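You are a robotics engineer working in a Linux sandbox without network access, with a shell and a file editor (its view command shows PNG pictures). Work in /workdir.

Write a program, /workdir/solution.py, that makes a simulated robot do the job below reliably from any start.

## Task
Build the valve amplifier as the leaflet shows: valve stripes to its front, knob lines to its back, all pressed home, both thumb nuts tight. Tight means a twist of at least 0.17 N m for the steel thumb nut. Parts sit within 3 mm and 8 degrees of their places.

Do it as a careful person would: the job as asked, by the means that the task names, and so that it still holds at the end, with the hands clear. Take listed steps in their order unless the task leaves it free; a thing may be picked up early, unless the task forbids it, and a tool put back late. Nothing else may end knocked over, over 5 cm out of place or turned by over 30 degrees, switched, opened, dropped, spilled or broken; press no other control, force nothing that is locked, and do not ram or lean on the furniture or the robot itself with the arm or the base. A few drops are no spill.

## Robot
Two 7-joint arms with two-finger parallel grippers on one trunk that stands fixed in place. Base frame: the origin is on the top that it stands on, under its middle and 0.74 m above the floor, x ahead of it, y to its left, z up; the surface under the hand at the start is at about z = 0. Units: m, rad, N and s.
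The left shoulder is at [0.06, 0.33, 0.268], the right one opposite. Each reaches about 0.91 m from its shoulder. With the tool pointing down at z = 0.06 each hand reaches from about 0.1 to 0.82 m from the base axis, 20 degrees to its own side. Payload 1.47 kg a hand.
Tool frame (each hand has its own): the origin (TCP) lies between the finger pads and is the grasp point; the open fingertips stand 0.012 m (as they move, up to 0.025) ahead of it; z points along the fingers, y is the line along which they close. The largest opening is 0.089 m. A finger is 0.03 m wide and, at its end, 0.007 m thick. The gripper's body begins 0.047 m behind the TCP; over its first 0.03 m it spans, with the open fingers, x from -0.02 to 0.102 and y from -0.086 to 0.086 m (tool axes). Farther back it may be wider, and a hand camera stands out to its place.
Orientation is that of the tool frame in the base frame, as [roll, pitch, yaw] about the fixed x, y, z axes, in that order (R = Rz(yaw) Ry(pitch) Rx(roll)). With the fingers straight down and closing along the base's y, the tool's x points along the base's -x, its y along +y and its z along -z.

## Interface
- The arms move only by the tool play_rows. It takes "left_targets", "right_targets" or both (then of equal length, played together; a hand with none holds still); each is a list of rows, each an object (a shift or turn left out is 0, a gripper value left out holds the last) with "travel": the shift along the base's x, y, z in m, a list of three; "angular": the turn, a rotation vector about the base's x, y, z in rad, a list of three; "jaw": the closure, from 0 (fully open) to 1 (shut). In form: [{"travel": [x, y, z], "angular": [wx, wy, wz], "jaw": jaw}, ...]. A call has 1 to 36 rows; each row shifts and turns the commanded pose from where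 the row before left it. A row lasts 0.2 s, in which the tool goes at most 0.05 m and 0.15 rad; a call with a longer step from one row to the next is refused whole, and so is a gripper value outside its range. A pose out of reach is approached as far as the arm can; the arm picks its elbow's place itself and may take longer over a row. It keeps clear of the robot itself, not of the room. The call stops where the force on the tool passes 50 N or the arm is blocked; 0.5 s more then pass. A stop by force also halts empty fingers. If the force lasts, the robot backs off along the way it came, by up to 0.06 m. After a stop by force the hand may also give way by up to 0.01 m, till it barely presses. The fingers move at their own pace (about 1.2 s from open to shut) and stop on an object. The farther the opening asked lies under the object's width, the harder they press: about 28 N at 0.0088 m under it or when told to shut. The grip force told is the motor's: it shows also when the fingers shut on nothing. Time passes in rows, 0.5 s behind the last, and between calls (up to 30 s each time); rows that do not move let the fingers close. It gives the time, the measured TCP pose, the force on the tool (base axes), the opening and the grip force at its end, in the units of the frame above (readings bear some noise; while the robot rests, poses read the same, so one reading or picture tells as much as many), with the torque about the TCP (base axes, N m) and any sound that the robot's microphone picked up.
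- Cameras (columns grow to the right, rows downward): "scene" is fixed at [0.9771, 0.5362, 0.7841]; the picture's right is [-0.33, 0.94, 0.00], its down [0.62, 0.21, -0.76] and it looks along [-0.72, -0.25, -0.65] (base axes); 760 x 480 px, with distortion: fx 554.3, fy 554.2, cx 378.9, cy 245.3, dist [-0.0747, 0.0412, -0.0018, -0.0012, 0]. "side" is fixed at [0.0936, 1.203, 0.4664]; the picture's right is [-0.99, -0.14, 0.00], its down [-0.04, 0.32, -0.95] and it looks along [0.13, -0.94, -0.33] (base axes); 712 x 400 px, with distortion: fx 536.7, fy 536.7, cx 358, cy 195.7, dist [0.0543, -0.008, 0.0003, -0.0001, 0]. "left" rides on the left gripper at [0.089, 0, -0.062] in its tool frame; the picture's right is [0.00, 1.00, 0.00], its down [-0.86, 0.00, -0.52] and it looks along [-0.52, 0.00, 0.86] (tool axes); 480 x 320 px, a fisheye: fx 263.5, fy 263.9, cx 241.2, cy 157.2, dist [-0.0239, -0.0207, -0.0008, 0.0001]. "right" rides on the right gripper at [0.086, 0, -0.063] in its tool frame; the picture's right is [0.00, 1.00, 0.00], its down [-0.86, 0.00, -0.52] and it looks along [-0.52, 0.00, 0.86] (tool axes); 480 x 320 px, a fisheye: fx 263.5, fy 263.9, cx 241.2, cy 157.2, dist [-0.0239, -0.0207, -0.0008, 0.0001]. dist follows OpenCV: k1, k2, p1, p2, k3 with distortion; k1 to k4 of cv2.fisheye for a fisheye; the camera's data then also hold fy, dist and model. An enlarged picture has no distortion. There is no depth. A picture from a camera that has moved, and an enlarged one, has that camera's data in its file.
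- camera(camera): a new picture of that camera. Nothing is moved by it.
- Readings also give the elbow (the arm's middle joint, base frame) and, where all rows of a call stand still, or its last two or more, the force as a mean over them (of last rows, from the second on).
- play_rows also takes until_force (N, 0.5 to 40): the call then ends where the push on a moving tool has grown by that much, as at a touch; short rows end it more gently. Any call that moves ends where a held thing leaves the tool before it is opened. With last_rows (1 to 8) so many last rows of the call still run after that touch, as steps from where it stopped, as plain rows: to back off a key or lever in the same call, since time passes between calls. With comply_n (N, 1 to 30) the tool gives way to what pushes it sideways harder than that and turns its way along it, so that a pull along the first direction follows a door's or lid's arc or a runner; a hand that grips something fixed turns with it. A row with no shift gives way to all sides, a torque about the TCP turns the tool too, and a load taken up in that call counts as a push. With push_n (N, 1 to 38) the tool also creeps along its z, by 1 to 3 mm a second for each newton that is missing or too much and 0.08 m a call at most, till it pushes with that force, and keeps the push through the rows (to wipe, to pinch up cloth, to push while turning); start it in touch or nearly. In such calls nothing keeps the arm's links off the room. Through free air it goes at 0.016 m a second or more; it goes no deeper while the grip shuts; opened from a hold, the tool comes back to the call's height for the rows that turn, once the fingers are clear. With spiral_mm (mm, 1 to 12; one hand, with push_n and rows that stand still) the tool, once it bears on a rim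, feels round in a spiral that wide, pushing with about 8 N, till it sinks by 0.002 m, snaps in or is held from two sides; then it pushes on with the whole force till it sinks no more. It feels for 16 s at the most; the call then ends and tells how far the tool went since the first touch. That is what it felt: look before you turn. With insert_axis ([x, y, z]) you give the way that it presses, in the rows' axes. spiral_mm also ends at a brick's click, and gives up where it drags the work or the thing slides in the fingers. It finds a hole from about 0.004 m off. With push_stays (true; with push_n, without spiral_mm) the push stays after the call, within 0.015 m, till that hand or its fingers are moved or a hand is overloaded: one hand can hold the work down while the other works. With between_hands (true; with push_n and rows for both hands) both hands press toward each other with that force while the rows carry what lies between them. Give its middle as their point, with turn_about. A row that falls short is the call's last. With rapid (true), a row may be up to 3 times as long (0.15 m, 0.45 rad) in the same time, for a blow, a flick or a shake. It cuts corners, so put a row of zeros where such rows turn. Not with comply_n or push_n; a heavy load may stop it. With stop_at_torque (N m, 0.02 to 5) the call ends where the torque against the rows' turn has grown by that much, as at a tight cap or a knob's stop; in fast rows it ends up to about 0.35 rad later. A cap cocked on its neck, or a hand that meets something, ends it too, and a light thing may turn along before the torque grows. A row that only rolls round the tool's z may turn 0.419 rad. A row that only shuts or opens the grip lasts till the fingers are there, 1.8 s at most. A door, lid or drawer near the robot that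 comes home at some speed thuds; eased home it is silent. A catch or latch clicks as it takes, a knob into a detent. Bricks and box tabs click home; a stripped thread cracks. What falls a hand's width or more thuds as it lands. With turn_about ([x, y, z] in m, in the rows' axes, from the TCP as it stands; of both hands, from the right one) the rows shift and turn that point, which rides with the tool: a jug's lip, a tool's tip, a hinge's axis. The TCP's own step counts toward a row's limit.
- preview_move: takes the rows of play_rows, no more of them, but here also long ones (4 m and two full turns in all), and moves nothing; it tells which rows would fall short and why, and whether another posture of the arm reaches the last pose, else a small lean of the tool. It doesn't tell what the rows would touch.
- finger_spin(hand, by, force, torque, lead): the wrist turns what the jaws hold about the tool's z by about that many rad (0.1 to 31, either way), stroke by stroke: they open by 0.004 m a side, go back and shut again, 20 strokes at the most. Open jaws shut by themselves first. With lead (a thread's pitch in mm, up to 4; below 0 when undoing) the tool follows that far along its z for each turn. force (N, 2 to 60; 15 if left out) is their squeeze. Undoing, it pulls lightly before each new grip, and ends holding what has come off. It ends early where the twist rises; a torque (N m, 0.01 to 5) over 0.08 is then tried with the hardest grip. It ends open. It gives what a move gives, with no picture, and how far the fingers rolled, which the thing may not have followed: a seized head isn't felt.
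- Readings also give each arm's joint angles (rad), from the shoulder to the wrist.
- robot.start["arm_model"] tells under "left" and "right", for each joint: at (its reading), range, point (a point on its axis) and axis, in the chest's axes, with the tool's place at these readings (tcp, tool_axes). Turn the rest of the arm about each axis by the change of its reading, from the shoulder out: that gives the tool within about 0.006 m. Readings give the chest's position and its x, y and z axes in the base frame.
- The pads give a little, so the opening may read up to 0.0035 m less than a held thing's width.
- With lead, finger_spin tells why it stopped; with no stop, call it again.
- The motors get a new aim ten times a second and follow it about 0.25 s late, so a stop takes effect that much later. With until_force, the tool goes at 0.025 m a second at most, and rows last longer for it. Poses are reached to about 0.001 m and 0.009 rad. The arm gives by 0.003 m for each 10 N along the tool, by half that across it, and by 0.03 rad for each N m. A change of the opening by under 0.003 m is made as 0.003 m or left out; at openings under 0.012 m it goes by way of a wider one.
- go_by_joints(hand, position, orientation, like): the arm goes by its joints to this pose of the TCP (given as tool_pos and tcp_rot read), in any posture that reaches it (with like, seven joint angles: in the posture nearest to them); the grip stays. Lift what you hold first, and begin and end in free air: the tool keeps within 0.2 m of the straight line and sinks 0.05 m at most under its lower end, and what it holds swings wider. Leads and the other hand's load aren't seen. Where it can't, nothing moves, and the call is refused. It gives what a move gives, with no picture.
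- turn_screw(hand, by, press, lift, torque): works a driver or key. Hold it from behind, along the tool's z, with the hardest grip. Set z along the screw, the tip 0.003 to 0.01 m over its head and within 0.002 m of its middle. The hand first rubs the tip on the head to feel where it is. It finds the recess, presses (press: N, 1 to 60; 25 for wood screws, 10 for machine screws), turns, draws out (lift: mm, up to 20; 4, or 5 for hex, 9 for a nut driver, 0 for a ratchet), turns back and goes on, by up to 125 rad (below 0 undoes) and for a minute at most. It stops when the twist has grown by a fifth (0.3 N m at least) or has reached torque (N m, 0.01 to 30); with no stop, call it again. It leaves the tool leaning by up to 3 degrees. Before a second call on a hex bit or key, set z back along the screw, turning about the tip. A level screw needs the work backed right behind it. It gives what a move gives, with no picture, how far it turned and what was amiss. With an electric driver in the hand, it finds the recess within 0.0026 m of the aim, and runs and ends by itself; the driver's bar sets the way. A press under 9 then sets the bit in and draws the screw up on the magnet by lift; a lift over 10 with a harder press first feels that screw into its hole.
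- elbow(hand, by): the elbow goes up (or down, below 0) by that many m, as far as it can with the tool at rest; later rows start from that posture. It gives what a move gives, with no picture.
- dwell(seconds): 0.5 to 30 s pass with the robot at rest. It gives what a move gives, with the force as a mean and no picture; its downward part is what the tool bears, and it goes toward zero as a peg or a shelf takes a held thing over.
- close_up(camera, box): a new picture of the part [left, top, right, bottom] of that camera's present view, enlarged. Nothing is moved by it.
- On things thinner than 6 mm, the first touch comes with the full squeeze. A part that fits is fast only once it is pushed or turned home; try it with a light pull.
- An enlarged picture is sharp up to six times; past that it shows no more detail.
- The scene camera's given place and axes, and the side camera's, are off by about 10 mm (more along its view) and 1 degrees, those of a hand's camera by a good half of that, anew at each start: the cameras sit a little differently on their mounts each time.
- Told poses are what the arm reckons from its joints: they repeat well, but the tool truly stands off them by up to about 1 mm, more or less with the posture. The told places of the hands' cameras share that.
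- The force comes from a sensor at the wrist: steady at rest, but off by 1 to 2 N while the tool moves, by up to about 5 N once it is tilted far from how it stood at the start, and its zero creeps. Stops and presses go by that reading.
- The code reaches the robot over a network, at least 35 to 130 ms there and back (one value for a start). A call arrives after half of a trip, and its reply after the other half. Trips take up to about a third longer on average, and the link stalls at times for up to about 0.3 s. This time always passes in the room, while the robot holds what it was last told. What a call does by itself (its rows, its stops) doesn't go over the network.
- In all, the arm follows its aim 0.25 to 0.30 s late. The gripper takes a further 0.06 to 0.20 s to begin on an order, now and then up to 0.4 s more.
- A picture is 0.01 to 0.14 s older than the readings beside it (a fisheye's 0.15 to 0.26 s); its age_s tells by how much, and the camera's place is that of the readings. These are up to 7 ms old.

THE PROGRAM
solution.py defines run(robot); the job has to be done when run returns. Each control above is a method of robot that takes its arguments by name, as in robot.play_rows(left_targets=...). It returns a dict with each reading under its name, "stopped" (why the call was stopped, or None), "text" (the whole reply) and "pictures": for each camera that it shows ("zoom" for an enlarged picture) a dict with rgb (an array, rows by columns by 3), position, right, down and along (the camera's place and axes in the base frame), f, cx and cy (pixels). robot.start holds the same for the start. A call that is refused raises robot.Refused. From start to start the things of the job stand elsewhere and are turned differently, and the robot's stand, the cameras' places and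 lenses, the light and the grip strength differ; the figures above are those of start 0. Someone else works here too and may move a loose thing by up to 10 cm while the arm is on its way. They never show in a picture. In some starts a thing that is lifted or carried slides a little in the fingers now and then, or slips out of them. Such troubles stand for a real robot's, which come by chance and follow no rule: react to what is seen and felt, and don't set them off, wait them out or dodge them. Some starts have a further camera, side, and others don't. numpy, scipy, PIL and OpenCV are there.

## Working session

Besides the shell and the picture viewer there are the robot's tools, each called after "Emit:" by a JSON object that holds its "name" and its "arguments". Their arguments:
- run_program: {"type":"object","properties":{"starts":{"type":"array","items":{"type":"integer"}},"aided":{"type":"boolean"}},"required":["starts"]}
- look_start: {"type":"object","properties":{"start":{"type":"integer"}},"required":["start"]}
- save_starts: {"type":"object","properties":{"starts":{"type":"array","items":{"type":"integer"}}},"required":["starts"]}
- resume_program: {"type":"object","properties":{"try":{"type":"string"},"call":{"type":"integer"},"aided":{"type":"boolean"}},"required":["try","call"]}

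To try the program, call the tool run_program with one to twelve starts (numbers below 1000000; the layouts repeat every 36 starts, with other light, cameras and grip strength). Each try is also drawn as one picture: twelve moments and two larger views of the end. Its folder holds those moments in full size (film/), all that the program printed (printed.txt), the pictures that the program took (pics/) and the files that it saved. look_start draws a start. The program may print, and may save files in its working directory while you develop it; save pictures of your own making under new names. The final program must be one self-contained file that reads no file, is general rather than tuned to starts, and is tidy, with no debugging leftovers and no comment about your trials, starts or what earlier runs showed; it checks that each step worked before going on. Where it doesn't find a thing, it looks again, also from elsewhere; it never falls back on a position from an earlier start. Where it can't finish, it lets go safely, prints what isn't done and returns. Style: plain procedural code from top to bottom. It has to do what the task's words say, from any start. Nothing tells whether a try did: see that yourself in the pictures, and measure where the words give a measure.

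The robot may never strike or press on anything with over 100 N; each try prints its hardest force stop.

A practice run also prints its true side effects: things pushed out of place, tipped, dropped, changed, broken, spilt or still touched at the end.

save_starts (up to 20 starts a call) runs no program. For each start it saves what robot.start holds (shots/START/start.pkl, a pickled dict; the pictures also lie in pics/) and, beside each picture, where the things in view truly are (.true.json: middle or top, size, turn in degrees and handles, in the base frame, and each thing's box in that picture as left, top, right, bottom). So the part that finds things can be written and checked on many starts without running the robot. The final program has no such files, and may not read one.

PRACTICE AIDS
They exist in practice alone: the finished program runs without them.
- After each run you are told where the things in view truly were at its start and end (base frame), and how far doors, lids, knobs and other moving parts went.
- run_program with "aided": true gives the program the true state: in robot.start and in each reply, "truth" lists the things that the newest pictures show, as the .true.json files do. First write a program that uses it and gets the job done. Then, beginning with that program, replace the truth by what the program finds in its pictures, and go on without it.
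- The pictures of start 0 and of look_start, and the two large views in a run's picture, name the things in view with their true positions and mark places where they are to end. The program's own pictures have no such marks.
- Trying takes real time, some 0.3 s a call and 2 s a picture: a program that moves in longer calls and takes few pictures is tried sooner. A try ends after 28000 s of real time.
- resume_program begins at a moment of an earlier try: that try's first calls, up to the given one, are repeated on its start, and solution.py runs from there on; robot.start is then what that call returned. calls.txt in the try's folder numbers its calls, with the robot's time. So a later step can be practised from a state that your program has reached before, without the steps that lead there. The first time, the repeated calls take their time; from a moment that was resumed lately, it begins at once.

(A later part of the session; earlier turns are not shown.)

```bash
cd /workdir && cat src/e_work.py | head -520
```

```text
# ---------------------------------------------------------------- picking up

CLEAR_MARK = 0.42


def extent(part):
    """The two ends of the part's axis."""
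    return place_of(part, [[0, 0, 0], [0, 0, PARTS[part["kind"]]["height"]]])


def close_look(hand, part, margin):
    kind = part["kind"]
    return zoom(hand, extent(part), PARTS[kind]["radius"] + (0.04 if kind == "guard" else margin))


def forget(part):
    S.loose = [t for t in S.loose if t is not part]
    S.last_seen[part["kind"]] = middle(part)


def examine(hand, part):
    """Brings what is known of a loose part up to date from close by."""
    kind, upright = part["kind"], is_upright(part)
    view = screened(close_look(hand, part, 0.018), part)
    if kind != "guard" and not part.get("examined"):
        seen = recognise(view, dict(part, level=lowest(part)))
        if is_proven(seen):
            part.update(seen, examined=True)
        if (part["kind"], is_upright(part)) != (kind, upright):
            raise Setback(f"the {kind} is not what it seemed from afar")
    tilt = 0.02 if upright else 0.1
    seen = locate(view, [part], 0.014, [0.002, 0.002, 0.004, tilt, tilt, max(tilt, 0.03)])
    if seen["score"] < CONVINCING - 0.04 or kind != "guard" and not (seen["proof"] > 0.26 and looks_right(view, seen)):
        forget(part)
        raise Setback(f"the {kind} is not where it was")
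    level = min((0.0, BOARD + 0.001 * (kind in VALVES), DECK), key=lambda z: abs(z - seen["p"][2]))
    if upright and abs(level - seen["p"][2]) < 0.004:
        ray = middle(seen) - view["at"]
        seen = shifted(seen, ray * (level - seen["p"][2]) / ray[2])
    if apart(middle(seen), middle(part)) > 0.005:
        seen.update(bumps=[], marked=False)
    part.update(seen, examined=True)
    return view


def change_side(hand, part, tried):
    """Hovers over a part with the camera on a side that has not been tried."""
    kind, cloud = part["kind"], obstacles(part)
    tried.append(attitude(hand)[0])

    def hover(psi):
        return hold_pose(part, psi, 0.0) + UP * hover_height(kind), psi, 0.0, PARTS[kind]["width"] + 0.02

    psi = min(np.radians(np.arange(0, 360, 10)),
              key=lambda psi: awkwardness(hand, cloud, *hover(psi)) - 4 * min(abs(wrap(psi - np.array(tried))).min(), 2.1))
    travel(hand, *hover(psi))


def find_mark(hand, part):
    """Examines a loose part and learns how it is turned, going round it if its mark does not show."""
    tried = []
    for _ in range(4):
        view = examine(hand, part)
        marked, contrast = read_mark(view, part)
        if contrast > CLEAR_MARK:
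            part.update(R=marked["R"], marked=True)
        if part.get("marked"):
            return
        change_side(hand, part, tried)
    forget(part)
    raise Setback(f"the mark on the {part['kind']} does not show")


def hold_pose(part, psi, lean):
    """The TCP's place for holding an upright part."""
    p = part["p"] + UP * (PARTS[part["kind"]]["grip"] - PAD) - PAD * orient(psi, lean)[:, 2]
    return np.r_[p[:2], max(p[2], 0.027)]


def hover_height(kind):
    return max(0.045, PARTS[kind]["height"] - PARTS[kind]["grip"] + 0.05)


def choose_grasp(part, seat):
    """The cost, the hand, its headings at the part and at the seat, and its lean."""
    kind = part["kind"]
    goal, cloud, width = seated(kind, seat), obstacles(part), PARTS[kind]["width"]
    angles = np.radians(np.arange(0, 360, 10))
    pick_psi, seat_psi = heading(part["R"][:, 0]) + angles, heading(goal["R"][:, 0]) + angles
    rules = np.zeros((36, 36))
    if kind in MARKED:
        rules += 1000 * (1 - np.eye(36))
    if kind in VALVES:
        rules += 3 * np.maximum(0, abs(wrap(angles + np.pi / 2)) - 0.8)
    if kind == "guard":
        rules += 1000 * (np.arange(36) % 18 + np.arange(36)[:, None] % 18)
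    options = []
    for hand in S.calibrated:
        cramped = kind not in VALVES and min(apart(t["p"], S.shoulder[hand]) for t in (part, goal)) < 0.2
        for lean in (0.0, -0.12, -0.24) if cramped else (0.0,):
            at_part, at_seat = (
                np.array([awkwardness(hand, cloud[apart(cloud, t["p"]) < 0.22], hold_pose(t, psi, lean), psi, lean,
                                      width + spare) for psi in psis])
                for t, psis, spare in ((part, pick_psi, 0.016), (goal, seat_psi, 0.008)))
            winding = abs(wrist_turn(hand, part["p"], pick_psi)[:, None] - wrist_turn(hand, goal["p"], seat_psi))
            if apart(S.aim[hand][0], part["p"]) < 0.03:
                at_part += 0.3 * abs(wrap(pick_psi - attitude(hand)[0]))
            cost = rules + at_part[:, None] + at_seat + 0.15 * winding - 2 * lean + 0.3 * (hand in S.parked)
            i, j = np.unravel_index(cost.argmin(), cost.shape)
            options.append((cost[i, j], hand, pick_psi[i], seat_psi[j], lean))
    return min(options)


def pick_upright(part, seat):
    """Hovers over a part until its place and its mark are certain, and takes it as the seat needs it."""
    kind = part["kind"]
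    _, hand, psi, seat_psi, lean = choose_grasp(part, seat)
    for _ in range(5):
        spot = hold_pose(part, psi, lean)
        travel(hand, spot + UP * hover_height(kind), psi, lean, PARTS[kind]["width"] + 0.02)
        find_mark(hand, part) if kind in MARKED else examine(hand, part)
        viewer = hand
        _, hand, psi, seat_psi, lean = choose_grasp(part, seat)
        same_view = hand == viewer and (kind not in VALVES or abs(wrap(psi - attitude(hand)[0])) < 0.6)
        if same_view and apart(spot, hold_pose(part, psi, lean)) < 0.008:
            part["R"] = turn(UP * (psi - seat_psi + heading(S.chassis["R"][:, 0])))
            return take(hand, part, hold_pose(part, psi, lean), psi, lean, PARTS[kind]["width"])
    raise Setback(f"the {kind} does not keep its place")


def take(hand, part, p, psi, lean, width):
    """Goes down round a part, grips it and lifts it."""
    kind = part["kind"]
    spread = width + (0.02 if is_upright(part) else 0.014)
    travel(hand, p + UP * hover_height(kind), psi, lean, spread)
    touched = feel_along(hand, p - S.aim[hand][0], 5, 0.004)
    at, R = tool(hand)
    if touched and at[2] > p[2] + 0.008:
        tips = [at + R @ [0, y * (spread / 2 + 0.004), fingertip(spread)] for y in (-1, 1)]
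        part["bumps"] = part.get("bumps", []) + tips
        raise Setback(f"something is in the way of the fingers at the {kind}")
    unloaded = upward_force(hand) if not touched else 0.0
    set_fingers(hand, 0.0)
    forget(part)
    if abs(opening(hand) - width) > (0.004 if is_upright(part) else 0.008):
        set_fingers(hand, max(width, opening(hand)) + 0.012)
        raise Setback(f"the fingers missed the {kind}")
    p, R = tool(hand)
    load = thing(kind, (part["p"] - p) @ R, R.T @ part["R"], width=opening(hand), psi=psi)
    S.held[hand] = shifted(load, middle(load) * [0, -1, 0])
    S.vacated.append(part)
    for lift in (0.009, 0.018):
        rise(hand, p[2] + lift, 0.005)
        if is_stuck(hand, unloaded) and not work_loose(hand, unloaded):
            feel_along(hand, p - S.aim[hand][0], 6)
            S.loose.append(let_go(hand))
            raise Setback(f"the {kind} does not come loose")


def is_stuck(hand, unloaded):
    """Whether the hand bears clearly more than its load weighs."""
    return unloaded - upward_force(hand) > (3.5 if S.held[hand]["kind"] == "guard" else 2.0)


def work_loose(hand, unloaded):
    """Rocks a part that sticks in its holder about its foot; tells whether that has freed it."""
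    pivot = (carried(hand)["p"] + 0.01 * UP - tool(hand)[0]).tolist()
    for axis in np.eye(3)[[1, 1, 0, 0, 1, 1, 0, 0]]:
        rows = [{"angular": (0.1 * way * axis).tolist()} for way in (1, 1, -1, -1, -1, -1, 1, 1) * 4]
        play(hand, rows + [{}] * 3, turn_about=pivot)
        if not is_stuck(hand, unloaded):
            return True
    return False


def holds_load(hand):
    return S.held[hand] is not None and abs(opening(hand) - S.held[hand]["width"]) < 0.005


def inspect_load(hand, mark=True):
    """Sees how the part sits between the fingers now; tells how clearly its mark shows."""
    if not holds_load(hand):
        raise Setback("the part has left the fingers")
    p, R = tool(hand)
    kind = S.held[hand]["kind"]
    for _ in range(3):
        expected = carried(hand)
        view = close_look(hand, expected, 0.01)
        swung = [shifted(expected, 0, R[:, 1] * tilt) for tilt in (-0.15, 0.15, -0.3, 0.3)]
        slide, tilt = {"guard": (0.002, 0.015)}.get(kind, (0.0002, 0.15 * PARTS[kind]["height"] + 0.003))
        seen = track(view, expected, [0.001 + slide, slide, 0.0002, 0.002, 0.002, tilt], 0.02, swung, R.T[[0, 2, 1]])
        if seen["score"] < 0.2:
            raise Setback(f"the {kind} does not show between the fingers")
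        contrast = 0.0
        if kind in MARKED and mark:
            marked, contrast = read_mark(view, seen, 0.5)
            seen = marked if contrast > CLEAR_MARK else seen
        S.held[hand].update(p=(seen["p"] - p) @ R, R=R.T @ seen["R"])
        if np.linalg.norm(middle(seen) - middle(expected)) < 0.005:
            break
    return contrast


def let_go(hand, spare=0.009):
    part = carried(hand)
    set_fingers(hand, S.held[hand]["width"] + spare)
    S.held[hand] = None
    S.last_seen[part["kind"]] = middle(part)
    return part


# ---------------------------------------------------------------- standing up what has toppled

DETOUR = 30.0  # the cost of laying a part down elsewhere first


def righting_lean(load):
    """The lean at which the hand holds its load upright."""
    return np.arctan2(load["R"][0, 2], -load["R"][2, 2])


def resting_places(kind):
    """Where parts have been and nothing is now: cups for valves, its rails for the guard, level ground for others."""
    def suits(part):
        if kind in VALVES:
            return stood_in_cup(part)
        return part["kind"] == kind or kind != "guard" and (part["kind"] in ON_LEVEL_GROUND or not is_upright(part))

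    places = [np.r_[middle(part)[:2], lowest(part)] for part in S.vacated if suits(part) and lowest(part) < 0.03]
    return [p for p in places if not is_taken(thing(kind, p, np.eye(3)))]


def pose_for(load, place, psi, lean):
    """The TCP's place when the load rests at a place, and the load as it then rests."""
    R = orient(psi, lean)
    part = thing(load["kind"], R @ load["p"], R @ load["R"])
    p = place - np.r_[(part["p"] if is_upright(part) else middle(part))[:2], lowest(part)]
    return p, shifted(part, p)


def release_pose(load, place, psi):
    """The TCP, lean, fall and cost for leaving the load at a place, as upright as the hand can."""
    kind = load["kind"]
    lean = np.clip(righting_lean(load), -0.6, 1.25 if PARTS[kind]["height"] > 0.03 else 1.1)
    p, part = pose_for(load, place, psi, lean)
    fall = max(0.0, 0.002 - (p[2] - place[2]) - underside(lean, load["width"]))
    tilt = np.arccos(min(part["R"][2, 2], 1.0))
    topples = tilt > (0.06 if kind in VALVES else 0.25 if kind == "shield" else 9) or kind in VALVES and fall > 0
    return p + fall * UP, lean, fall, 4 * tilt + 200 * fall + 100 * topples


def ways_to_release(hand, load, cloud, places):
    """Costs, places and headings for leaving the load upright, the best first."""
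    kind, ways = load["kind"], []
    for place, psi in product(places, load["psi"] + np.radians(np.arange(0, 1 if kind == "guard" else 360, 20))):
        p, lean, _, cost = release_pose(load, place, psi)
        if kind not in VALVES:
            cost += 300 * max(0, PARTS[kind]["radius"] + 0.008 - apart(cloud, place).min())
        if cost < 100:
            cost += tilted_awkwardness(hand, cloud, p, psi, lean, load["width"] + 0.014)
        if cost < 100:
            ways.append((cost, place, psi))
    return sorted(ways, key=lambda way: way[0])


def toppled_holds(part):
    """Poses of the hand round a toppled part, each with the part as the hand would then hold it."""
    kind = part["kind"]
    height, width, floor = PARTS[kind]["height"], PARTS[kind]["width"], lowest(part)
    stations = (0.02, 0.034, 0.046, 0.058) if kind in VALVES else (0.033, 0.043) if kind == "shield" else (height / 2,)
    twists = np.arange(0, 2 * np.pi, np.pi if abs(part["R"][2, 2]) < 0.95 else np.pi / 4)
    grips = list(product([part], stations, twists, [width]))
    if kind == "shield":
        grips += product([shifted(part, 0, part["R"][:, 1] * np.pi)], stations, twists, [width])
        grips += product([part], [height / 2], twists + np.pi / 2, [height])
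    holds = []
    for (end, along, twist, width), lean, x in product(grips, (-0.6, -0.48, -0.34, -0.15, 0.0, 0.2, 0.45, 0.8, 1.0, 1.1),
                                                       (-0.007, 0.0, 0.007) if height < 0.03 else (0.0,)):
        psi = heading(part["R"][:, 2]) + twist
        R, point = orient(psi, lean), place_of(end, UP * along)
        p = point - R @ [x, 0, 0.01]
        p[2] = max(p[2], floor + 0.002 - underside(lean, width))
        across, _, ahead = (point - p) @ R
        if abs(across) < 0.009 and ahead < 0.02:
            holds.append((p, lean, thing(kind, (end["p"] - p) @ R, R.T @ end["R"], width=width, psi=psi)))
    return holds


def ranked_holds(hands, part, cloud, limit):
    """Costs, hands and holds for a toppled part, the best first; the second cost leaves out standing it up."""
    ranked = []
    for hand, (p, lean, load) in product(hands, toppled_holds(part)):
        standing = min(release_pose(load, np.zeros(3), 0.0)[3], DETOUR)
        if standing < limit:
            cost = tilted_awkwardness(hand, cloud, p, load["psi"], lean, load["width"] + 0.014)
            cost += (standing == DETOUR) * (2 * abs(lean) + 40 * abs(middle(load)[0]))
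            if apart(S.aim[hand][0], p) < 0.04:
                cost += 0.3 * np.hypot(wrap(load["psi"] - attitude(hand)[0]), lean - attitude(hand)[1])
            if cost < 100:
                ranked.append((cost + standing, cost, hand, p, lean, load))
    return sorted(ranked, key=lambda hold: hold[0])


def choose_toppled_hold(part):
    """The hand, its place and lean, and the load as it will be held."""
    kind, others = part["kind"], obstacles(part)
    places = resting_places(kind)
    if kind not in VALVES and lowest(part) < 0.03:
        places.append(np.r_[middle(part)[:2], lowest(part)])
    options = []
    for _, cost, hand, p, lean, load in ranked_holds(S.calibrated, part, obstacles(), 100)[:5]:
        ways = ways_to_release(hand, load, others, places)
        options.append((cost + (ways[0][0] if ways else DETOUR), hand, p, lean, load))
    if not options:
        raise Setback(f"the hand cannot get round the {kind} as it lies")
    return min(options, key=lambda option: option[0])[1:]


def pick_toppled(part):
    """Takes a toppled part, if it can with the hand leaning so that the opposite lean stands it up."""
    hand, p, lean, load = choose_toppled_hold(part)
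    for _ in range(4):
        travel(hand, p + UP * hover_height(part["kind"]), load["psi"], lean, load["width"] + 0.02)
        examine(hand, part)
        viewer, spot = hand, p
        hand, p, lean, load = choose_toppled_hold(part)
        if hand == viewer and apart(p, spot) < 0.02 and abs(wrap(load["psi"] - attitude(hand)[0])) < 0.3:
            part.update(p=p + orient(load["psi"], lean) @ load["p"], R=orient(load["psi"], lean) @ load["R"])
            return take(hand, part, p, load["psi"], lean, load["width"])
    raise Setback(f"the {part['kind']} does not lie still")


def lay_down(hand):
    """Lays a load that cannot be stood up as it is held where the hand gets round it better."""
    load, lean, cloud = S.held[hand], attitude(hand)[1], obstacles()
    ways = []
    for place, psi in product(resting_places("shield"), np.radians(np.arange(0, 360, 30))):
        p, part = pose_for(load, place, psi, lean)
        if clearance(cloud, p, psi, lean, load["width"] + 0.016, load) > 0.006:
            ways.append((tilted_awkwardness(hand, cloud, p, psi, lean, load["width"] + 0.016), p, psi, part))
    options = []
    for cost, p, psi, part in sorted(ways, key=lambda way: way[0])[:30]:
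        holds = ranked_holds(S.calibrated, part, cloud, DETOUR)
        options.append((cost + (holds[0][0] if holds else DETOUR), p, psi))
        if options[-1][0] < 1:
            break
    cost, p, psi = min(options, key=lambda option: option[0], default=(100, None, None))
    if cost >= 100:
        raise Setback(f"there is no place to put the {load['kind']} down")
    travel(hand, p + 0.03 * UP, psi, lean)
    feel_along(hand, -0.038 * UP, 3)
    if not holds_load(hand):
        raise Setback("the part has left the fingers")
    S.loose.append(let_go(hand, 0.016))
    rise(hand, p[2] + 0.06, 0.012)


def put_down(hand):
    """Leaves the load standing on a free place, to be taken again from above."""
    kind = S.held[hand]["kind"]
    for _, place, psi in ways_to_release(hand, S.held[hand], obstacles(), resting_places(kind))[:4]:
        p, lean, _, _ = release_pose(S.held[hand], place, psi)
        if succeeds(travel, hand, p + 0.04 * UP - 0.035 * compass(psi) * (kind in VALVES), psi, lean):
            break
    else:
        return lay_down(hand)
    if kind in VALVES:
        cup = thing("cup", place, np.eye(3))
        view = zoom(hand, place + 0.012 * UP, 0.03)
        view["screens"].append((carried(hand), BOXES[kind]))
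        cup = locate(screened(view), [cup], 0.012, [0.002, 0.002, 0.0005, 0, 0, 0])
        place = np.r_[cup["p"][:2], place[2]] if cup["score"] > CONVINCING else place
    inspect_load(hand, False)
    p, lean, fall, cost = release_pose(S.held[hand], place, psi)
    if cost >= 100:
        raise Setback(f"the {kind} has swung in the fingers")
    move(hand, [(p + 0.04 * UP, psi, lean), (p + 0.018 * UP, psi, lean)], 0.015)
    feel_along(hand, -UP * (0.018 if fall else 0.024), 3, 0.0015)
    if kind in VALVES and not sinks_to(hand, place[2]):
        raise Setback(f"the {kind} does not go into the cup")
    part = let_go(hand, 0.016)
    S.loose.append(thing(kind, np.r_[part["p"][:2], place[2]], turn(UP * heading(part["R"][:, 0]))))
    rise(hand, p[2] + 0.06, 0.012)


# ---------------------------------------------------------------- fitting

def carry_pose(hand, seat, lift=0.0):
    """The pose that holds the load upright over its seat, and turned as the leaflet shows it."""
    load = S.held[hand]
    lean = righting_lean(load)
    psi = heading(S.chassis["R"][:, 0]) - heading(orient(0.0, lean) @ load["R"][:, 0])
    return place_of(S.chassis, seat) + lift * UP - orient(psi, lean) @ load["p"], psi, lean


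def can_be_fitted(hand, seat):
    """Whether the load can go onto its seat the way it is held."""
    kind = S.held[hand]["kind"]
    p, psi, lean = carry_pose(hand, seat)
    return (not is_tilted(lean) and is_upright(S.vacated[-1])
            and awkwardness(hand, obstacles(), p, psi, lean, PARTS[kind]["width"] + 0.004) < 20)


def recheck_chassis(hand, spot):
    """The chassis as a picture of the part of it round a spot shows it."""
    view = screened(zoom(hand, spot, 0.055))
    if S.held[hand]:
        view["screens"].append((carried(hand), BOXES[S.held[hand]["kind"]]))
    seen = track(view, S.chassis, [0.0005, 0.0005, 0, 0, 0, 0.002], 0.006)
    return seen if seen["score"] > CONVINCING else None


def refind_chassis():
    view = look_at(place_of(S.chassis, [[-0.16, 0, DECK], [0.16, 0, DECK]]), 0.08)
    guesses = [shifted(S.chassis, 0, UP * yaw) for yaw in np.arange(-0.5, 0.51, 0.05)]
    spread = [0.003, 0.003, 0, 0, 0, 0.02]
    seen = best_of([track(screened(view), S.chassis, spread, 0.02), locate(view, guesses, 0.1, spread, 8)])
    if seen["score"] < CONVINCING - 0.04:
        raise Setback("the chassis does not show")
    S.chassis = seen


def aim_at_stud(hand, seat):
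    stud = thing("stud", place_of(S.chassis, [*seat[:2], GUARD_TOP]), np.eye(3))
    view = zoom(hand, stud["p"] + 0.006 * UP, 0.015)
    view["screens"].append((carried(hand), BOXES["nut"]))
    seen = locate(view, [stud], 0.004, [0.002, 0.002, 0, 0, 0, 0])
    if seen["score"] > CONVINCING:
        S.chassis = shifted(S.chassis, seen["p"] - stud["p"])


def is_down(hand, level):
    """Whether the load's foot is at this level rather than on the rim over it."""
    return abs(carried(hand)["p"][2] - level) < 0.4 * min(PARTS[S.held[hand]["kind"]]["entry"], 0.013)


def sinks_to(hand, level):
    """Eases the load from a rim down to a level, feeling for the hole if need be."""
    for _ in range(3):
        height = carried(hand)["p"][2] - level
        if height > 0.002:
            feel_along(hand, -UP * (height + 0.006), 9, max(0.001, height / 20))
        if is_down(hand, level) or height < 0 or not holds_load(hand):
            break
        play(hand, [{}] * 8, push_n=8, spiral_mm=4, insert_axis=[0, 0, -1])
    return is_down(hand, level) and holds_load(hand)


def lower_onto(hand, seat):
    """Brings the load over its seat, lines it up by sight and lowers it by touch."""
    kind = S.held[hand]["kind"]
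    entry = PARTS[kind]["entry"]
    for _ in range(4):
        hover = carry_pose(hand, seat, entry + 0.02)
        travel(hand, *hover)
        inspect_load(hand)
        if not can_be_fitted(hand, seat):
            raise Setback("the part has shifted too far in the fingers")
        chassis = recheck_chassis(hand, place_of(S.chassis, seat) + UP * entry)
        if chassis is None:
            refind_chassis()
            continue
        S.chassis = chassis if kind != "guard" else S.chassis
        if kind == "nut":
            aim_at_stud(hand, seat)
        if np.linalg.norm(carry_pose(hand, seat, entry + 0.02)[0] - hover[0]) < 0.005:
            break
    else:
        raise Setback("the part cannot be lined up with its seat")
    move(hand, [carry_pose(hand, seat, entry + 0.004)], 0.008)
    touched = feel_along(hand, -UP * (entry + 0.012), 3, 0.0015)
    if not is_down(hand, seat[2]):
        inspect_load(hand)
    beside = apart(carried(hand)["p"], place_of(S.chassis, seat)) > 0.003
    if beside or not touched or not sinks_to(hand, seat[2]):
        raise Setback("the part does not go down onto its seat")


def straighten(hand, seat):
    """Centres the entered part and turns its mark right."""
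    for _ in range(3):
        inspect_load(hand)
        p, psi, lean = carry_pose(hand, seat)
        here, skew = S.aim[hand][0], abs(wrap(psi - attitude(hand)[0]))
        if skew > 0.03 or apart(p, here) > 0.001:
            move(hand, [(np.r_[p[:2], here[2]], psi, lean)], 0.004)
        if skew < 0.06:
            return


def press_home(hand, seat):
    """Pushes until the part is heard to snap in."""
    kind = S.held[hand]["kind"]
    for force in (25, 30, 35):
        if S.snapped:
            return
        if kind in MARKED:
            straighten(hand, seat)
        play(hand, [{}] * 8, push_n=force, insert_axis=[0, 0, -1])
        if not S.snapped:
            regrip(hand, seat)
    if not S.snapped:
        raise Setback("the part does not snap in")


def regrip(hand, seat):
    """Lets the entered part right itself, and takes hold of it squarely again."""
    load, (psi, lean) = S.held[hand], attitude(hand)
    part = let_go(hand, 0.008)
    part = thing(part["kind"], np.r_[place_of(S.chassis, seat)[:2], part["p"][2]], turn(UP * heading(part["R"][:, 0])))
    move(hand, [(hold_pose(part, psi, lean), psi, lean)], 0.004)
    set_fingers(hand, 0.0)
    p, R = tool(hand)
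    S.held[hand] = dict(load, p=(part["p"] - p) @ R, R=R.T @ part["R"])


def tighten(hand, seat):
    """Spins the nut down until the wrist feels the twist, and sees that it has come down."""
```

```bash
cd /workdir && sed -n 520,660p src/e_work.py && cat src/dev.py src/nospin.py
```

```text
    """Spins the nut down until the wrist feels the twist, and sees that it has come down."""
    let_go(hand)
    centre, home = place_of(S.chassis, seat), (*seat[:2], GUARD_TOP + 0.0005)
    for spins in range(7):
        move(hand, [(np.r_[centre[:2], 0.196], attitude(hand)[0], 0.0)], 0.008)
        reply = act("finger_spin", hand=hand, by=31, force=15, torque=0.25, lead=1.0)
        S.aim[hand] = tool(hand)
        if reply["stopped"] or spins > 2:
            nut = inspect_seat(hand, "nut", home)
            if nut["score"] < CONVINCING:
                raise Setback("the nut is not on its stud")
            if "torque" in (reply["stopped"] or "") and nut["p"][2] < home[2] + 0.004:
                return
    S.loose.append(nut)
    raise Setback("the nut does not come tight")


def inspect_seat(hand, kind, seat):
    """The part as it shows on its seat once the hand is off it."""
    rise(hand, seat[2] + PARTS[kind]["height"] + 0.05, 0.02)
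    rest(hand)
    if kind in SNAPPING:
        S.chassis = recheck_chassis(hand, place_of(S.chassis, seat)) or S.chassis
    goal = seated(kind, seat)
    view = screened(close_look(hand, goal, 0.02), S.chassis)
    seen = track(view, goal, [0.001, 0.001, 0.002, 0.02, 0.02, 0.01], 0.006)
    marked, contrast = read_mark(view, seen, 0.6) if kind in MARKED else (seen, 0.0)
    return dict(marked, marked=True) if contrast > CLEAR_MARK else seen


def correct_mark(hand, kind, seat):
    """Checks the line or stripe of a part that is home, and turns the part if that is off."""
    (psi, lean), tried = attitude(hand), []
    for _ in range(5):
        seen = inspect_seat(hand, kind, seat)
        skew = wrap(heading(seen["R"][:, 0]) - heading(S.chassis["R"][:, 0]))
        if not seen.get("marked"):
            change_side(hand, seated(kind, seat), tried)
        elif abs(skew) < 0.1:
            return
        else:
            p = hold_pose(seated(kind, seat), psi, lean)
            travel(hand, p + UP * hover_height(kind), psi, lean)
            feel_along(hand, p - S.aim[hand][0], 5, 0.004)
            set_fingers(hand, 0.0)
            play(hand, [{"angular": [0.0, 0.0, -skew / 8]}] * 8, stop_at_torque=0.3)
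            set_fingers(hand, PARTS[kind]["width"] + 0.009)
    print(f"The mark on the {kind} may be askew.")


def fit_load(hand, seat):
    """Puts the load in its place, makes it fast and checks the result."""
    kind = S.held[hand]["kind"]
    S.snapped = False
    try:
        lower_onto(hand, seat)
        if kind in SNAPPING:
            press_home(hand, seat)
    except Setback:
        if not (S.snapped and kind in SNAPPING):
            raise
    if kind == "nut":
        return tighten(hand, seat)
    if S.held[hand]:
        let_go(hand)
    if kind in MARKED:
        return succeeds(correct_mark, hand, kind, seat)
    seen = inspect_seat(hand, kind, seat)
    if kind in SNAPPING:
        return
    if seen["score"] < CONVINCING:
        raise Setback(f"the {kind} does not show on its seat")
    ends = [[-0.145, 0, 0], [0.145, 0, 0]] if kind == "guard" else [[0, 0, 0]]
    if abs(place_of(seen, ends)[:, 2] - seat[2]).max() > 0.005:
        S.loose.append(seen)
        raise Setback(f"the {kind} is not down on its seat")


# ---------------------------------------------------------------- the job

def next_part(kind):
    """The part of this kind to use next; one that stands comes first."""
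    if missing(kind):
        search_for(kind)
    parts = [t for t in S.loose if t["kind"] == kind]
    if not parts:
        raise Setback(f"no {kind} is to be found")
    return min(parts, key=lambda t: apart(t["p"], S.chassis["p"]) + (not is_upright(t)))


def recover():
    """After a setback: notes what the hands still hold and lifts them clear."""
    for hand in HANDS:
        S.aim[hand] = tool(hand)
        if S.held[hand] and not holds_load(hand):
            let_go(hand)
        if hand not in S.parked:
            rise(hand, S.aim[hand][0][2] + 0.02, 0.005)
            rise(hand, 0.25)


def carry_out(name, kind, seat):
    for _ in range(16):
        try:
            hand = next((h for h in HANDS if S.held[h]), None)
            if hand is None:
                part = next_part(kind)
                pick_upright(part, seat) if is_upright(part) else pick_toppled(part)
            elif can_be_fitted(hand, seat):
                return fit_load(hand, seat)
            else:
                put_down(hand)
        except Setback as setback:
            print(f"{name}: {setback}")
            recover()
    raise Setback(f"the {name} would not go on")


def run(robot):
    begin(robot)
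    try:
        survey()
        for step in STEPS:
            carry_out(*step)
            S.fitted.append(step)
    except Setback as setback:
        print("Stopped:", setback)
    for hand in HANDS:
        if S.held[hand]:
            succeeds(put_down, hand)
    for hand in HANDS:
        succeeds(park, hand)
    undone = [name for name, _, _ in STEPS[len(S.fitted):]]
    print("Not done: " + ", ".join(undone) if undone else "The amplifier is built.")


# ======== development wrapper ========
import pickle, sys, time, traceback, builtins, re
_LOG = open('log.txt', 'w')
_PICS = open('pics.pkl', 'wb')
_N = [0]
TRUTH = {}
NAMES = {'cream knob': 'knob', 'red lamp cap': 'cap', 'short valve': 'short', 'tall valve': 'tall', 'fat valve': 'fat', 'valve shield': 'shield', 'valve guard': 'guard', 'steel thumb nut': 'nut', 'amplifier chassis': 'chassis'}
def _true(kind, p):
    out = []
    for t in TRUTH.get('last') or []:
        if NAMES.get(t['name']) == kind:
            c = np.array(t['centre']); out.append((np.linalg.norm(c - p), c, t['yaw'], t['tilt']))
    return min(out, key=lambda a: a[0]) if out else None
def _desc(t):
    if not t or 'kind' not in t: return 'nothing'
    m = middle(t); tilt = np.degrees(np.arccos(np.clip(t['R'][2, 2], -1, 1))); yaw = np.degrees(heading(t['R'][:, 0]))
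    s = f"{t['kind']} sc {t.get('score', 0):.2f}/{t.get('proof', 0):.2f} at {m.round(4).tolist()} yaw {yaw:.0f} tilt {tilt:.0f}"
    tr = _true(t['kind'], m)
    if tr:
        e = (m - tr[1]) * 1000 * ([1, 1, 0] if t['kind'] == 'chassis' else 1)
        s += f" ERR {e.round(1).tolist()} yaw {np.degrees(wrap(np.radians(yaw - tr[2]))):.1f} truetilt {tr[3]}"
    return s
def log(*a):
    builtins.print(f"[{S.now['time_s']:.0f}s c{_N[0]}]", *[np.round(x, 4).tolist() if isinstance(x, (np.ndarray, np.floating, float)) else x for x in a], file=_LOG, flush=True)
def print(*a):
    log('PRINT', *a); builtins.print(f"{S.now['time_s']:.0f}s", *[str(x)[:130] for x in a])
def _stack(skip):
    return [f.name for f in traceback.extract_stack()[:-2] if f.name not in skip + ('run', 'carry_out', 'succeeds', '<module>', '<listcomp>', 'wrapped') and not f.name.startswith('_')]
_act, _snapshot, _run = act, snapshot, run
def act(control, **a):
    _N[0] += 1
    r = _act(control, **a)
    if 'truth' in r: TRUTH['last'] = r['truth']
    if control not in ('camera', 'close_up', 'preview_move'):
        h = a.get('hand') or ('left' if 'left_targets' in a else 'right')
        extra = ' '.join(l for l in r['text'].split('\n') if not l.startswith(('left_', 'right_', 'chest', 'time_s', 'stops so far')) and 'joints allow' not in l)
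        extra = re.sub(r'the commanded pose.*|stopped in row \d+ \(\w+ hand\):', '', extra).replace('the force on the tool changed by as much as was asked', 'TOUCH').replace('tool went since the first touch', 'went')
        log(' .', '/'.join(_stack(('play', 'move'))[-2:]), h[0], r[h + '_tool_pos'], 'F', r[h + '_wrist_force'], 'w', r[h + '_gripper_width'], 'q3,7', r[h + '_joint angles'][2], r[h + '_joint angles'][6], extra[:230])
    return r
def snapshot(hand, box=None):
    v = _snapshot(hand, box)
    d = dict(v, cache={}, rgb=cv2.imencode('.png', v['rgb'])[1], truth=TRUTH.get('last'), stack=_stack(('zoom', 'close_look')), call=_N[0], time=S.now['time_s'], opening=opening(hand),
             state=dict(trim=dict(S.trim), chassis=S.chassis, leaflet=S.leaflet, loose=S.loose, fitted=S.fitted, held=S.held, vacated=S.vacated, calibrated=S.calibrated))
    pickle.dump(d, _PICS); _PICS.flush()
    return v
def _wrap(name, after):
    f = globals()[name]
    def wrapped(*a, **k):
        r = f(*a, **k); after(r, *a); return r
    globals()[name] = wrapped
_wrap('confirmed', lambda r, g: log('CONFIRMED', _desc(r), 'guess %.2f' % g['score']))
_wrap('calibrate', lambda r, h: log('CALIB', h, S.trim[h] * 1000, _desc(S.chassis)))
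_wrap('recognise', lambda r, v, g: log('RECOGNISE', g['kind'], 'T' * (not is_upright(g)), '%.2f' % g.get('score', 0), middle(g).round(3), '->', _desc(r)))
_wrap('survey', lambda r: log('STOCK', sorted(t['kind'] + '(T)' * (not is_upright(t)) for t in S.loose), 'leaflet', S.leaflet and S.leaflet['p'], 'cpu', time.process_time()))
_wrap('examine', lambda r, h, p: log('EXAMINE', _desc(p)))
_wrap('read_mark', lambda r, *a: log('  mark %.2f yaw %.1f' % (r[1], np.degrees(heading(r[0]['R'][:, 0])))))
_wrap('choose_grasp', lambda r, p, s: log('  grasp', r[0], r[1], np.degrees(r[2:4]).round(), r[4]))
_wrap('choose_toppled_hold', lambda r, p: log('  HOLD', r[0], r[1], 'psi %.0f lean %.2f w %.3f'%(np.degrees(r[3]['psi']), r[2], r[3]['width']), 'mid', middle(r[3]).round(3), 'stand %.1f' % release_pose(r[3], np.zeros(3), 0.)[3]))
_wrap('inspect_load', lambda r, h, *a: log('LOAD', _desc(carried(h)), 'in tool', S.held[h]['p'] * 1000))
_wrap('recheck_chassis', lambda r, *a: log('CHASSIS', _desc(r)))
_wrap('inspect_seat', lambda r, h, k, s: log('SEAT', _desc(r), 'MISS', (local(seated(k, s), r['p']) * 1000).round(1), 'skew %.1f' % np.degrees(wrap(heading(r['R'][:, 0]) - heading(S.chassis['R'][:, 0])))))
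_wrap('carry_out', lambda r, n, k, s: log('DONE', n, 'snap' * S.snapped))
def run(robot):
    t0 = time.time()
    pickle.dump({k: v for k, v in robot.start.items()}, open('start.pkl', 'wb'))
    try:
        _run(robot)
    finally:
        log('END cpu', time.process_time(), 'real', time.time() - t0)
def _nospin(hand, seat):
    let_go(hand); inspect_seat(hand, 'nut', seat)
tighten = _nospin
```

```bash
cd /workdir && cat src/d_find.py
```

```text
# ---------------------------------------------------------------- finding things

# How far the axis of a part that has toppled leans when it has come to rest, in degrees.
TOPPLED = {"knob": (100, 180), "cap": (90, 125), "nut": (49, 90, 180), "shield": (90,), "guard": (),
           "short": (92,), "tall": (92,), "fat": (85,)}
RIVALS = (VALVES + ("shield",), ("knob", "cap", "nut"), ("guard",))
CONVINCING = 0.32
# A band of the surface (from, to, outside a radius), and its least and most red : green, blue : green and brightness.
COLOURS = {
    "knob": ((0.0, 0.018, 0.003), (0.95, 0.6, 0.7), (1.33, 0.92, 9.0)),
    "cap": ((0.01, 0.0165, 0.0), (2.0, 0.0, 0.0), (99.0, 9.0, 9.0)),
    "nut": ((0.004, 0.017, 0.005), (0.88, 0.65, 0.45), (1.35, 1.15, 9.0)),
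    "shield": ((0.0, 0.066, 0.019), (0.88, 0.55, 0.45), (1.45, 1.15, 9.0)),
    **{kind: ((PARTS[kind]["height"] - 0.009, 0.1, 0.0), (0.88, 0.58, 0.2), (1.38, 1.15, 0.95)) for kind in VALVES},
}
STATIONS = {"left": (0.7, 0.5, 0.3, 0.1, -0.1), "right": (-0.3, -0.5)}


def rested(kind, R, level):
    """A part turned like this that rests at this level, its middle over the origin."""
    part = thing(kind, [0, 0, 0], R)
    return dict(part, p=level * UP - middle(part) * [1, 1, 0] - UP * (HULLS[kind] @ R[2]).min())


def resting_poses(kind, toppled, level):
    if not toppled:
        return [rested(kind, S.chassis["R"], level)]
    step = 10 if PARTS[kind]["height"] > 0.03 else 30
    return [rested(kind, turn(UP * yaw) @ turn([0, np.radians(tilt), 0]), level) for tilt in TOPPLED[kind]
            for yaw in np.radians(np.arange(0, 1 if tilt == 180 else 180 if kind == "shield" else 360, step))]


def rivals(kind):
    return next(group for group in RIVALS if kind in group)


def open_places(view, level, step, band=1.0):
    """The places over the table at this level that the view shows, in square patches."""
    places = grid(0.42, step) + np.r_[view["at"][:2], level]
    places = places[(places[:, 0] > 0.04) & (abs(places[:, 1] - view["at"][1]) < band)]
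    if level >= DECK:
        places = places[(abs(local(S.chassis, places))[:, :2] < [0.16, 0.095]).all(1)]
    places = places[in_frame(view, places + 0.01 * UP, 12)]
    places = places[~hidden(view, places + 0.01 * UP)] * [1, 1, 0]
    patch = places[:, :2] // 0.13 @ [1, 100]
    return [places[patch == k] for k in np.unique(patch)]


def promise(view, part, shifts):
    """How much the view looks like the part after each of the shifts."""
    score = likeness(view, part, thinned(view, part, 3.0)[:60], shifts, likeness_maps(view, 3))
    hull = HULLS[part["kind"]]
    core = strokes(hull[np.linspace(0, len(hull) - 1, 30).astype(int)] * [0.6, 0.6, 1], UP)
    if part["kind"] == "chassis":
        light, dark = (strokes(np.array([[x + dx, y, SOCKET_TOP] for x in SOCKETS for dx, y in spots]), UP)
                       for spots in (((-0.005, 0), (0, 0.005), (0.005, 0)), ((0.026, 0), (-0.026, 0), (0, -0.03))))
        for points, sign in ((light, 0.3), (dark, -0.3)):
            score = score + sign * likeness(view, part, points, shifts, lightness_maps(view))
    elif "earlier" in view and part["kind"] in TURNED:
        score = score + 0.6 * likeness(view, part, core, shifts, novelty_maps(view))
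    elif part["kind"] == "shield" and not is_upright(part):
        angles = heading(local(part, view["at"])) + np.linspace(-0.9, 0.9, 9)
        streaks = strokes(polar(angles[:, None], 0.0193, np.linspace(0.005, 0.061, 6)).reshape(-1, 3), UP)
        score = score + 0.6 * likeness(view, part, streaks, shifts, sheen_maps(view))
    elif part["kind"] in TURNED and not is_upright(part):
        score = score + 0.3 * likeness(view, part, core, shifts, standout_maps(view))
    return score


def best_places(view, shapes, patches, count, gap):
    """The poses of the shapes, anywhere in the patches, that the view bears out best."""
    scores, which = [], []
    for places in patches:
        centre = places.mean(0)
        table = np.array([promise(view, shifted(shape, centre), places - centre) for shape in shapes])
        scores.append(table.max(0))
        which.append(table.argmax(0))
    if not patches:
        return []
    scores, which, places = np.concatenate(scores), np.concatenate(which), np.vstack(patches)
    return [dict(shifted(shapes[which[k]], places[k]), score=scores[k]) for k in peaks(scores, places, count, gap)]


def find_large(views, kind, level=0.0):
    """Sightings of the chassis, the leaflet or the guard in wide pictures, the likeliest first."""
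    slope = turn([LEAFLET_SLOPE * (kind == "leaflet"), 0, 0])
    shapes = [thing(kind, level * UP, turn(UP * yaw) @ slope)
              for yaw in np.radians(np.arange(0, 180 if kind == "guard" else 360, 5))]
    found = []
    for view in (screened(view) for view in views if view["dist"] is not None):
        found += [(guess, view) for guess in best_places(view, shapes, open_places(view, level, 0.008, 0.13), 4, 0.03)]
    found.sort(key=lambda pair: -pair[0]["score"])
    fits = []
    for guess, view in found[:8]:
        guesses = [shifted(guess, 0, UP * yaw) for yaw in (-0.04, 0, 0.04) + (np.pi,) * (kind == "chassis")]
        fits.append(locate(view, guesses, 0.016, [0.004, 0.004, 0.004, 0.01, 0.01, 0.03], 2))
    return sorted(fits, key=lambda t: -t["score"])


def looks_right(view, part):
    """Whether the colours are those of the part's kind."""
    if part["kind"] == "chassis":
        sockets = np.array([[x, 0, SOCKET_TOP] for x in SOCKETS])
        shown = in_frame(view, place_of(part, sockets), 20) & ~hidden(view, place_of(part, sockets))
        keyway, rear, deck = (colours_at(view, part, sockets + [0, y, 0]).mean(1) + 1 for y in (-0.0135, 0.0135, 0.025))
        return shown.sum() > 1 and np.median((rear / deck)[shown]) > 1.3 and np.median((keyway / rear)[shown]) < 0.85
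    band, least, most = COLOURS[part["kind"]]
    red, green, blue = tint(view, part, *band)
    colour = np.array([red / green, blue / green, green / max(np.median(view["rgb"][::8, ::8]), 65)])
    return bool(((colour > least) & (colour < most)).all())


def candidates(views, kinds, toppled, level):
    """Where the enlarged pictures seem to show parts of these kinds."""
    found = []
    for view in (screened(view) for view in views if view["dist"] is None):
        patches = open_places(view, level, 0.004 if toppled else 0.003)
        for kind in kinds:
            for guess in best_places(view, resting_poses(kind, toppled, level), patches, 12, 0.012):
                whole = in_frame(view, place_of(guess, HULLS[kind]), 0).mean() > 0.8
                if whole and guess["score"] > 0.1 and looks_right(view, guess) and not is_taken(guess):
                    part = fit(view, guess, [0.003, 0.003, 0.003] + [0.15 * toppled] * 3, 0.002)
                    found.append(dict(part, score=part["score"] + part["proof"] + guess["score"], level=level))
        view["cache"].clear()
    return found


def is_taken(part):
    """Whether a known part is in that place already."""
    def spine(t):
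        return place_of(t, np.linspace(0.2, 0.8, 10)[:, None] * UP * PARTS[t["kind"]]["height"])
    return any(cdist(spine(t), spine(part)).min() < 0.7 * (PARTS[t["kind"]]["radius"] + PARTS[part["kind"]]["radius"])
               for t in known_things() if t["kind"] in COLOURS)


def aliases(part):
    """The poses that look alike from afar, since the sockets and the guard's holes repeat."""
    return [shifted(part, x * part["R"][:, 0], UP * yaw) for x in SOCKETS
            for yaw in ((0, np.pi) if part["kind"] == "chassis" else (0,))]


def best_of(fits):
    return max(fits, key=lambda t: t["score"], default=dict(score=0.0))


def overview(hand, y):
    """A wide picture and two enlarged halves of it, from high over a strip of the table."""
    take_turn(hand)
    psi, lean = side(hand) * np.sign(side(hand) * y - 0.2) * np.pi / 2, 0.32
    p = np.array([0.38, y, 0.45]) - orient(psi, lean) @ S.mount[hand][0]
    here = S.aim[hand][0]
    if hand in S.parked or here[2] < 0.33 or apart(here, p) > 0.3 or abs(wrap(attitude(hand)[0] - psi)) > 1:
        swing(hand, p, psi, lean)
    move(hand, [(p, psi, lean)], width=0.0)
    if S.held[hand] is None and opening(hand) > 0.005:
        set_fingers(hand, 0.0)
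    views = [snapshot(hand, box) for box in (None, (55, 0, 255, 200), (225, 0, 425, 200))]
    first = S.first_views.setdefault((hand, y), views)
    return views if first is views else [dict(view, earlier=earlier) for view, earlier in zip(views, first)]


def is_in_sight(hand, p, R, target):
    """Whether a hand at this pose has the target well in view, and near enough."""
    view = dict(camera_at(hand, p, R), screens=[(t, BOXES[t["kind"]]) for t in known_things()])
    u, v = project(view, target) - [view["cx"], view["cy"]]
    distance = np.linalg.norm(target - view["at"])
    return (abs(u) < 130 and -115 < v < 15 and 0.25 < distance < 0.48 and apart(target, view["at"]) > 0.25 * distance
            and not hidden(view, target[None] + 0.003 * UP)[0])


def look_at(points, margin):
    """An enlarged picture of some points, from where a hand is or from a viewpoint that it goes to."""
    target = np.atleast_2d(points).mean(0)
    hands = S.calibrated or HANDS
    for hand in hands:
        if hand not in S.parked and is_in_sight(hand, *tool(hand), target):
            return zoom(hand, points, margin)
    cloud, options = obstacles(), []
    for hand, psi, lean in product(hands, np.radians(np.arange(0, 360, 30)), (0.0, 0.22, 0.45)):
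        p = viewpoint(hand, target, psi, lean, 0.38)
        detour = 0.3 * abs(wrap(psi - attitude(hand)[0])) + (hand in S.parked)
        blind = not is_in_sight(hand, p, orient(psi, lean), target)
        options.append((awkwardness(hand, cloud, p, psi, lean, 0.0) + detour + 5 * blind, hand, psi, lean, p))
    for cost, hand, psi, lean, p in sorted(options, key=lambda option: option[0])[:3]:
        if cost < 20 and succeeds(travel, hand, p, psi, lean, 0.0):
            return zoom(hand, points, margin)
    raise Setback("no hand gets a view of that place")


def succeeds(action, *arguments):
    try:
        action(*arguments)
    except Setback as setback:
        print("Setback:", setback)
        return False
    return True


def confirmed(guess):
    """The chassis or the guard as a closer look shows it, if it does."""
    kind = guess["kind"]
    height = SOCKET_TOP if kind == "chassis" else 0.0
    try:
        view = look_at(place_of(guess, [[-0.145, 0, height], [0.145, 0, height]]), 0.04)
    except Setback:
        return None
    view = screened(view) if kind == "guard" else view
    fits = [locate(view, [alias], 0.016, [0.004, 0.004, 0.005, 0.01, 0.01, 0.03], 2) for alias in aliases(guess)]
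    best = best_of(t for t in fits if kind == "guard" or looks_right(view, t))
    return best if best["score"] > 0.42 else None


def find_chassis(views):
    S.chassis = None
    for guess in find_large(views, "chassis")[:5]:
        seen = confirmed(guess)
        if seen:
            S.chassis = thing("chassis", seen["p"] * [1, 1, 0], turn(UP * heading(seen["R"][:, 0])))
            return


def calibrate(hand):
    """Looks at the sockets from several sides to learn how the camera sits and just where the chassis is."""
    centre = min(SOCKETS[1:4], key=lambda x: abs(x) + strain(hand, place_of(S.chassis, [x, 0, 0.14]),
                                                              bearing(hand, S.chassis["p"]) + 2.1, 0.0))
    spot = place_of(S.chassis, [centre, 0, 0])
    sockets = place_of(S.chassis, [[centre + x, 0, SOCKET_TOP] for x in SOCKETS[1:4]])
    spread, sightings = [0.003, 0.003, 0.004, 0.01, 0.01, 0.02], []
    for twist, height, back in ((-2.1, 0.25, 0.04), (-2.1, 0.14, 0.0), (0.0, 0.14, 0.0), (2.1, 0.14, 0.0)):
        psi = bearing(hand, spot) + twist
        if succeeds(travel, hand, spot + height * UP - back * compass(psi), psi, 0.0, OPEN):
            view = zoom(hand, sockets, 0.03)
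            seen = fit(view, locate(view, [S.chassis], 0.02, spread), spread, 0.0003)
            if seen["score"] > 0.42:
                sightings.append((view, seen))
    if len(sightings) >= 3:
        S.trim[hand], S.chassis = solve_trim(sightings, centre)
        S.calibrated.append(hand)


def shortfall(kind):
    """How many more parts of a kind the leaflet asks for than are known."""
    known = [t["kind"] for t in S.loose + list(S.held.values()) if t] + [step[1] for step in S.fitted]
    return [step[1] for step in STEPS].count(kind) - known.count(kind)


def missing(kind):
    return shortfall(kind) > 0


def recognise(view, guess):
    """The part that an enlarged picture shows near the guess, among those that look alike from afar."""
    level, ray = guess["level"], middle(guess) - view["at"]

    def in_line(shape, point):
        return shifted(shape, (view["at"] + ray * (point - view["at"])[2] / ray[2]) * [1, 1, 0])

    cup = in_line(thing("cup", UP * BOARD, np.eye(3)), UP * 0.02)
    fits = [dict(locate(view, [cup], 0.018, [0.003, 0.003, 0.0015, 0, 0, 0]), proof=0.0)]
    for kind, toppled in product(rivals(guess["kind"]), (False, True)):
        guesses = [in_line(shape, middle(shape)) for shape in resting_poses(kind, toppled, level)]
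        seen = locate(view, guesses, 0.018, [0.003, 0.003, 0.0015] + [0.15 * toppled] * 3)
        if abs(lowest(seen) - level) < 0.01 and looks_right(view, seen):
            fits.append(dict(seen, level=level))
    return max(fits, key=lambda t: t["evidence"] * (1.5 if abs(t["R"][2, 2]) > 0.97 else 1.0))


def is_proven(part):
    """A nut's knurled rim shows less clearly than the other outlines."""
    return part["proof"] > CONVINCING * (0.75 if part["kind"] == "nut" else 1.0)


def take_stock(guesses, tries):
    """Has a closer look at the likeliest guesses, and lists the parts that it bears out."""
    barren = []
    for guess in sorted(guesses, key=lambda t: -t["score"]):
        if len(barren) == tries or not any(missing(t["kind"]) for t in guesses):
            return
        alike = rivals(guess["kind"])
        tried = any(t["kind"] in alike and apart(middle(t), middle(guess)) < 0.014 for t in barren)
        if tried or is_taken(guess) or not any(missing(kind) for kind in alike):
            continue
        try:
            part = recognise(screened(look_at(middle(guess), 0.06)), guess)
        except Setback:
            part = dict(guess, **UNSEEN)
        if is_proven(part) and not is_taken(part):
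            S.loose.append(part)
        else:
            barren.append(guess)


def find_guard(views, level):
    for guess in find_large(views, "guard", level)[:2]:
        seen = confirmed(guess) if missing("guard") and guess["score"] > CONVINCING else None
        if seen:
            S.loose.append(seen)


def survey():
    """Finds the chassis, the leaflet and the parts."""
    views = []
    for hand in HANDS:
        if S.chassis is None or apart(S.chassis["p"], S.shoulder[hand]) < 0.5:
            views += [view for y in STATIONS[hand] for view in overview(hand, y)]
        if S.chassis is None:
            find_chassis(views)
    if S.chassis is None:
        raise Setback("the chassis is nowhere to be seen")
    for hand in HANDS[::-1]:
        if apart(S.chassis["p"], S.shoulder[hand]) < 0.53:
            calibrate(hand)
    if not S.calibrated:
        raise Setback("the chassis does not show clearly enough")
    views = [retrimmed(view, S.trim[view["hand"]]) for view in views]
    leaflet = best_of(find_large(views, "leaflet"))
    S.leaflet = leaflet if leaflet["score"] > 0.55 else None
    find_guard(views, 0.02)
    for kinds in RIVALS[:2]:
        take_stock(candidates(views, kinds, False, 0.007), 3)
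    for kind in filter(missing, RIVALS[0] + RIVALS[1]):
        take_stock(candidates(views, [kind], True, 0.004), 6)


def search_for(kind):
    """Looks for a part that is not where it was: first near there, then everywhere."""
    S.loose = [t for t in S.loose if shortfall(t["kind"]) >= 0]
    last, lacking = S.last_seen.get(kind, S.chassis["p"]), shortfall(kind)
    levels = (0.005, DECK) + (GUARD_TOP,) * any(step[1] == "guard" for step in S.fitted)
    stations = [(hand, y) for hand in HANDS for y in STATIONS[hand]]
    seen = []
    for hand, y in sorted(stations, key=lambda s: abs(s[1] - last[1]) + (s[0] not in S.calibrated)):
        views = overview(hand, y)
        if kind == "guard":
            for level in (0.02, 0.003):
                find_guard(views, level)
        else:
            take_stock([guess for toppled in (False, True) for level in levels
                        for guess in candidates(views, [kind], toppled, level)], 4)
        if shortfall(kind) < lacking:
            return
        seen += [{key: value for key, value in view.items() if key != "earlier"} for view in views]
    for toppled in (False, True) * (kind != "guard"):
        take_stock(candidates(seen, [kind], toppled, 0.005), 10)
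```

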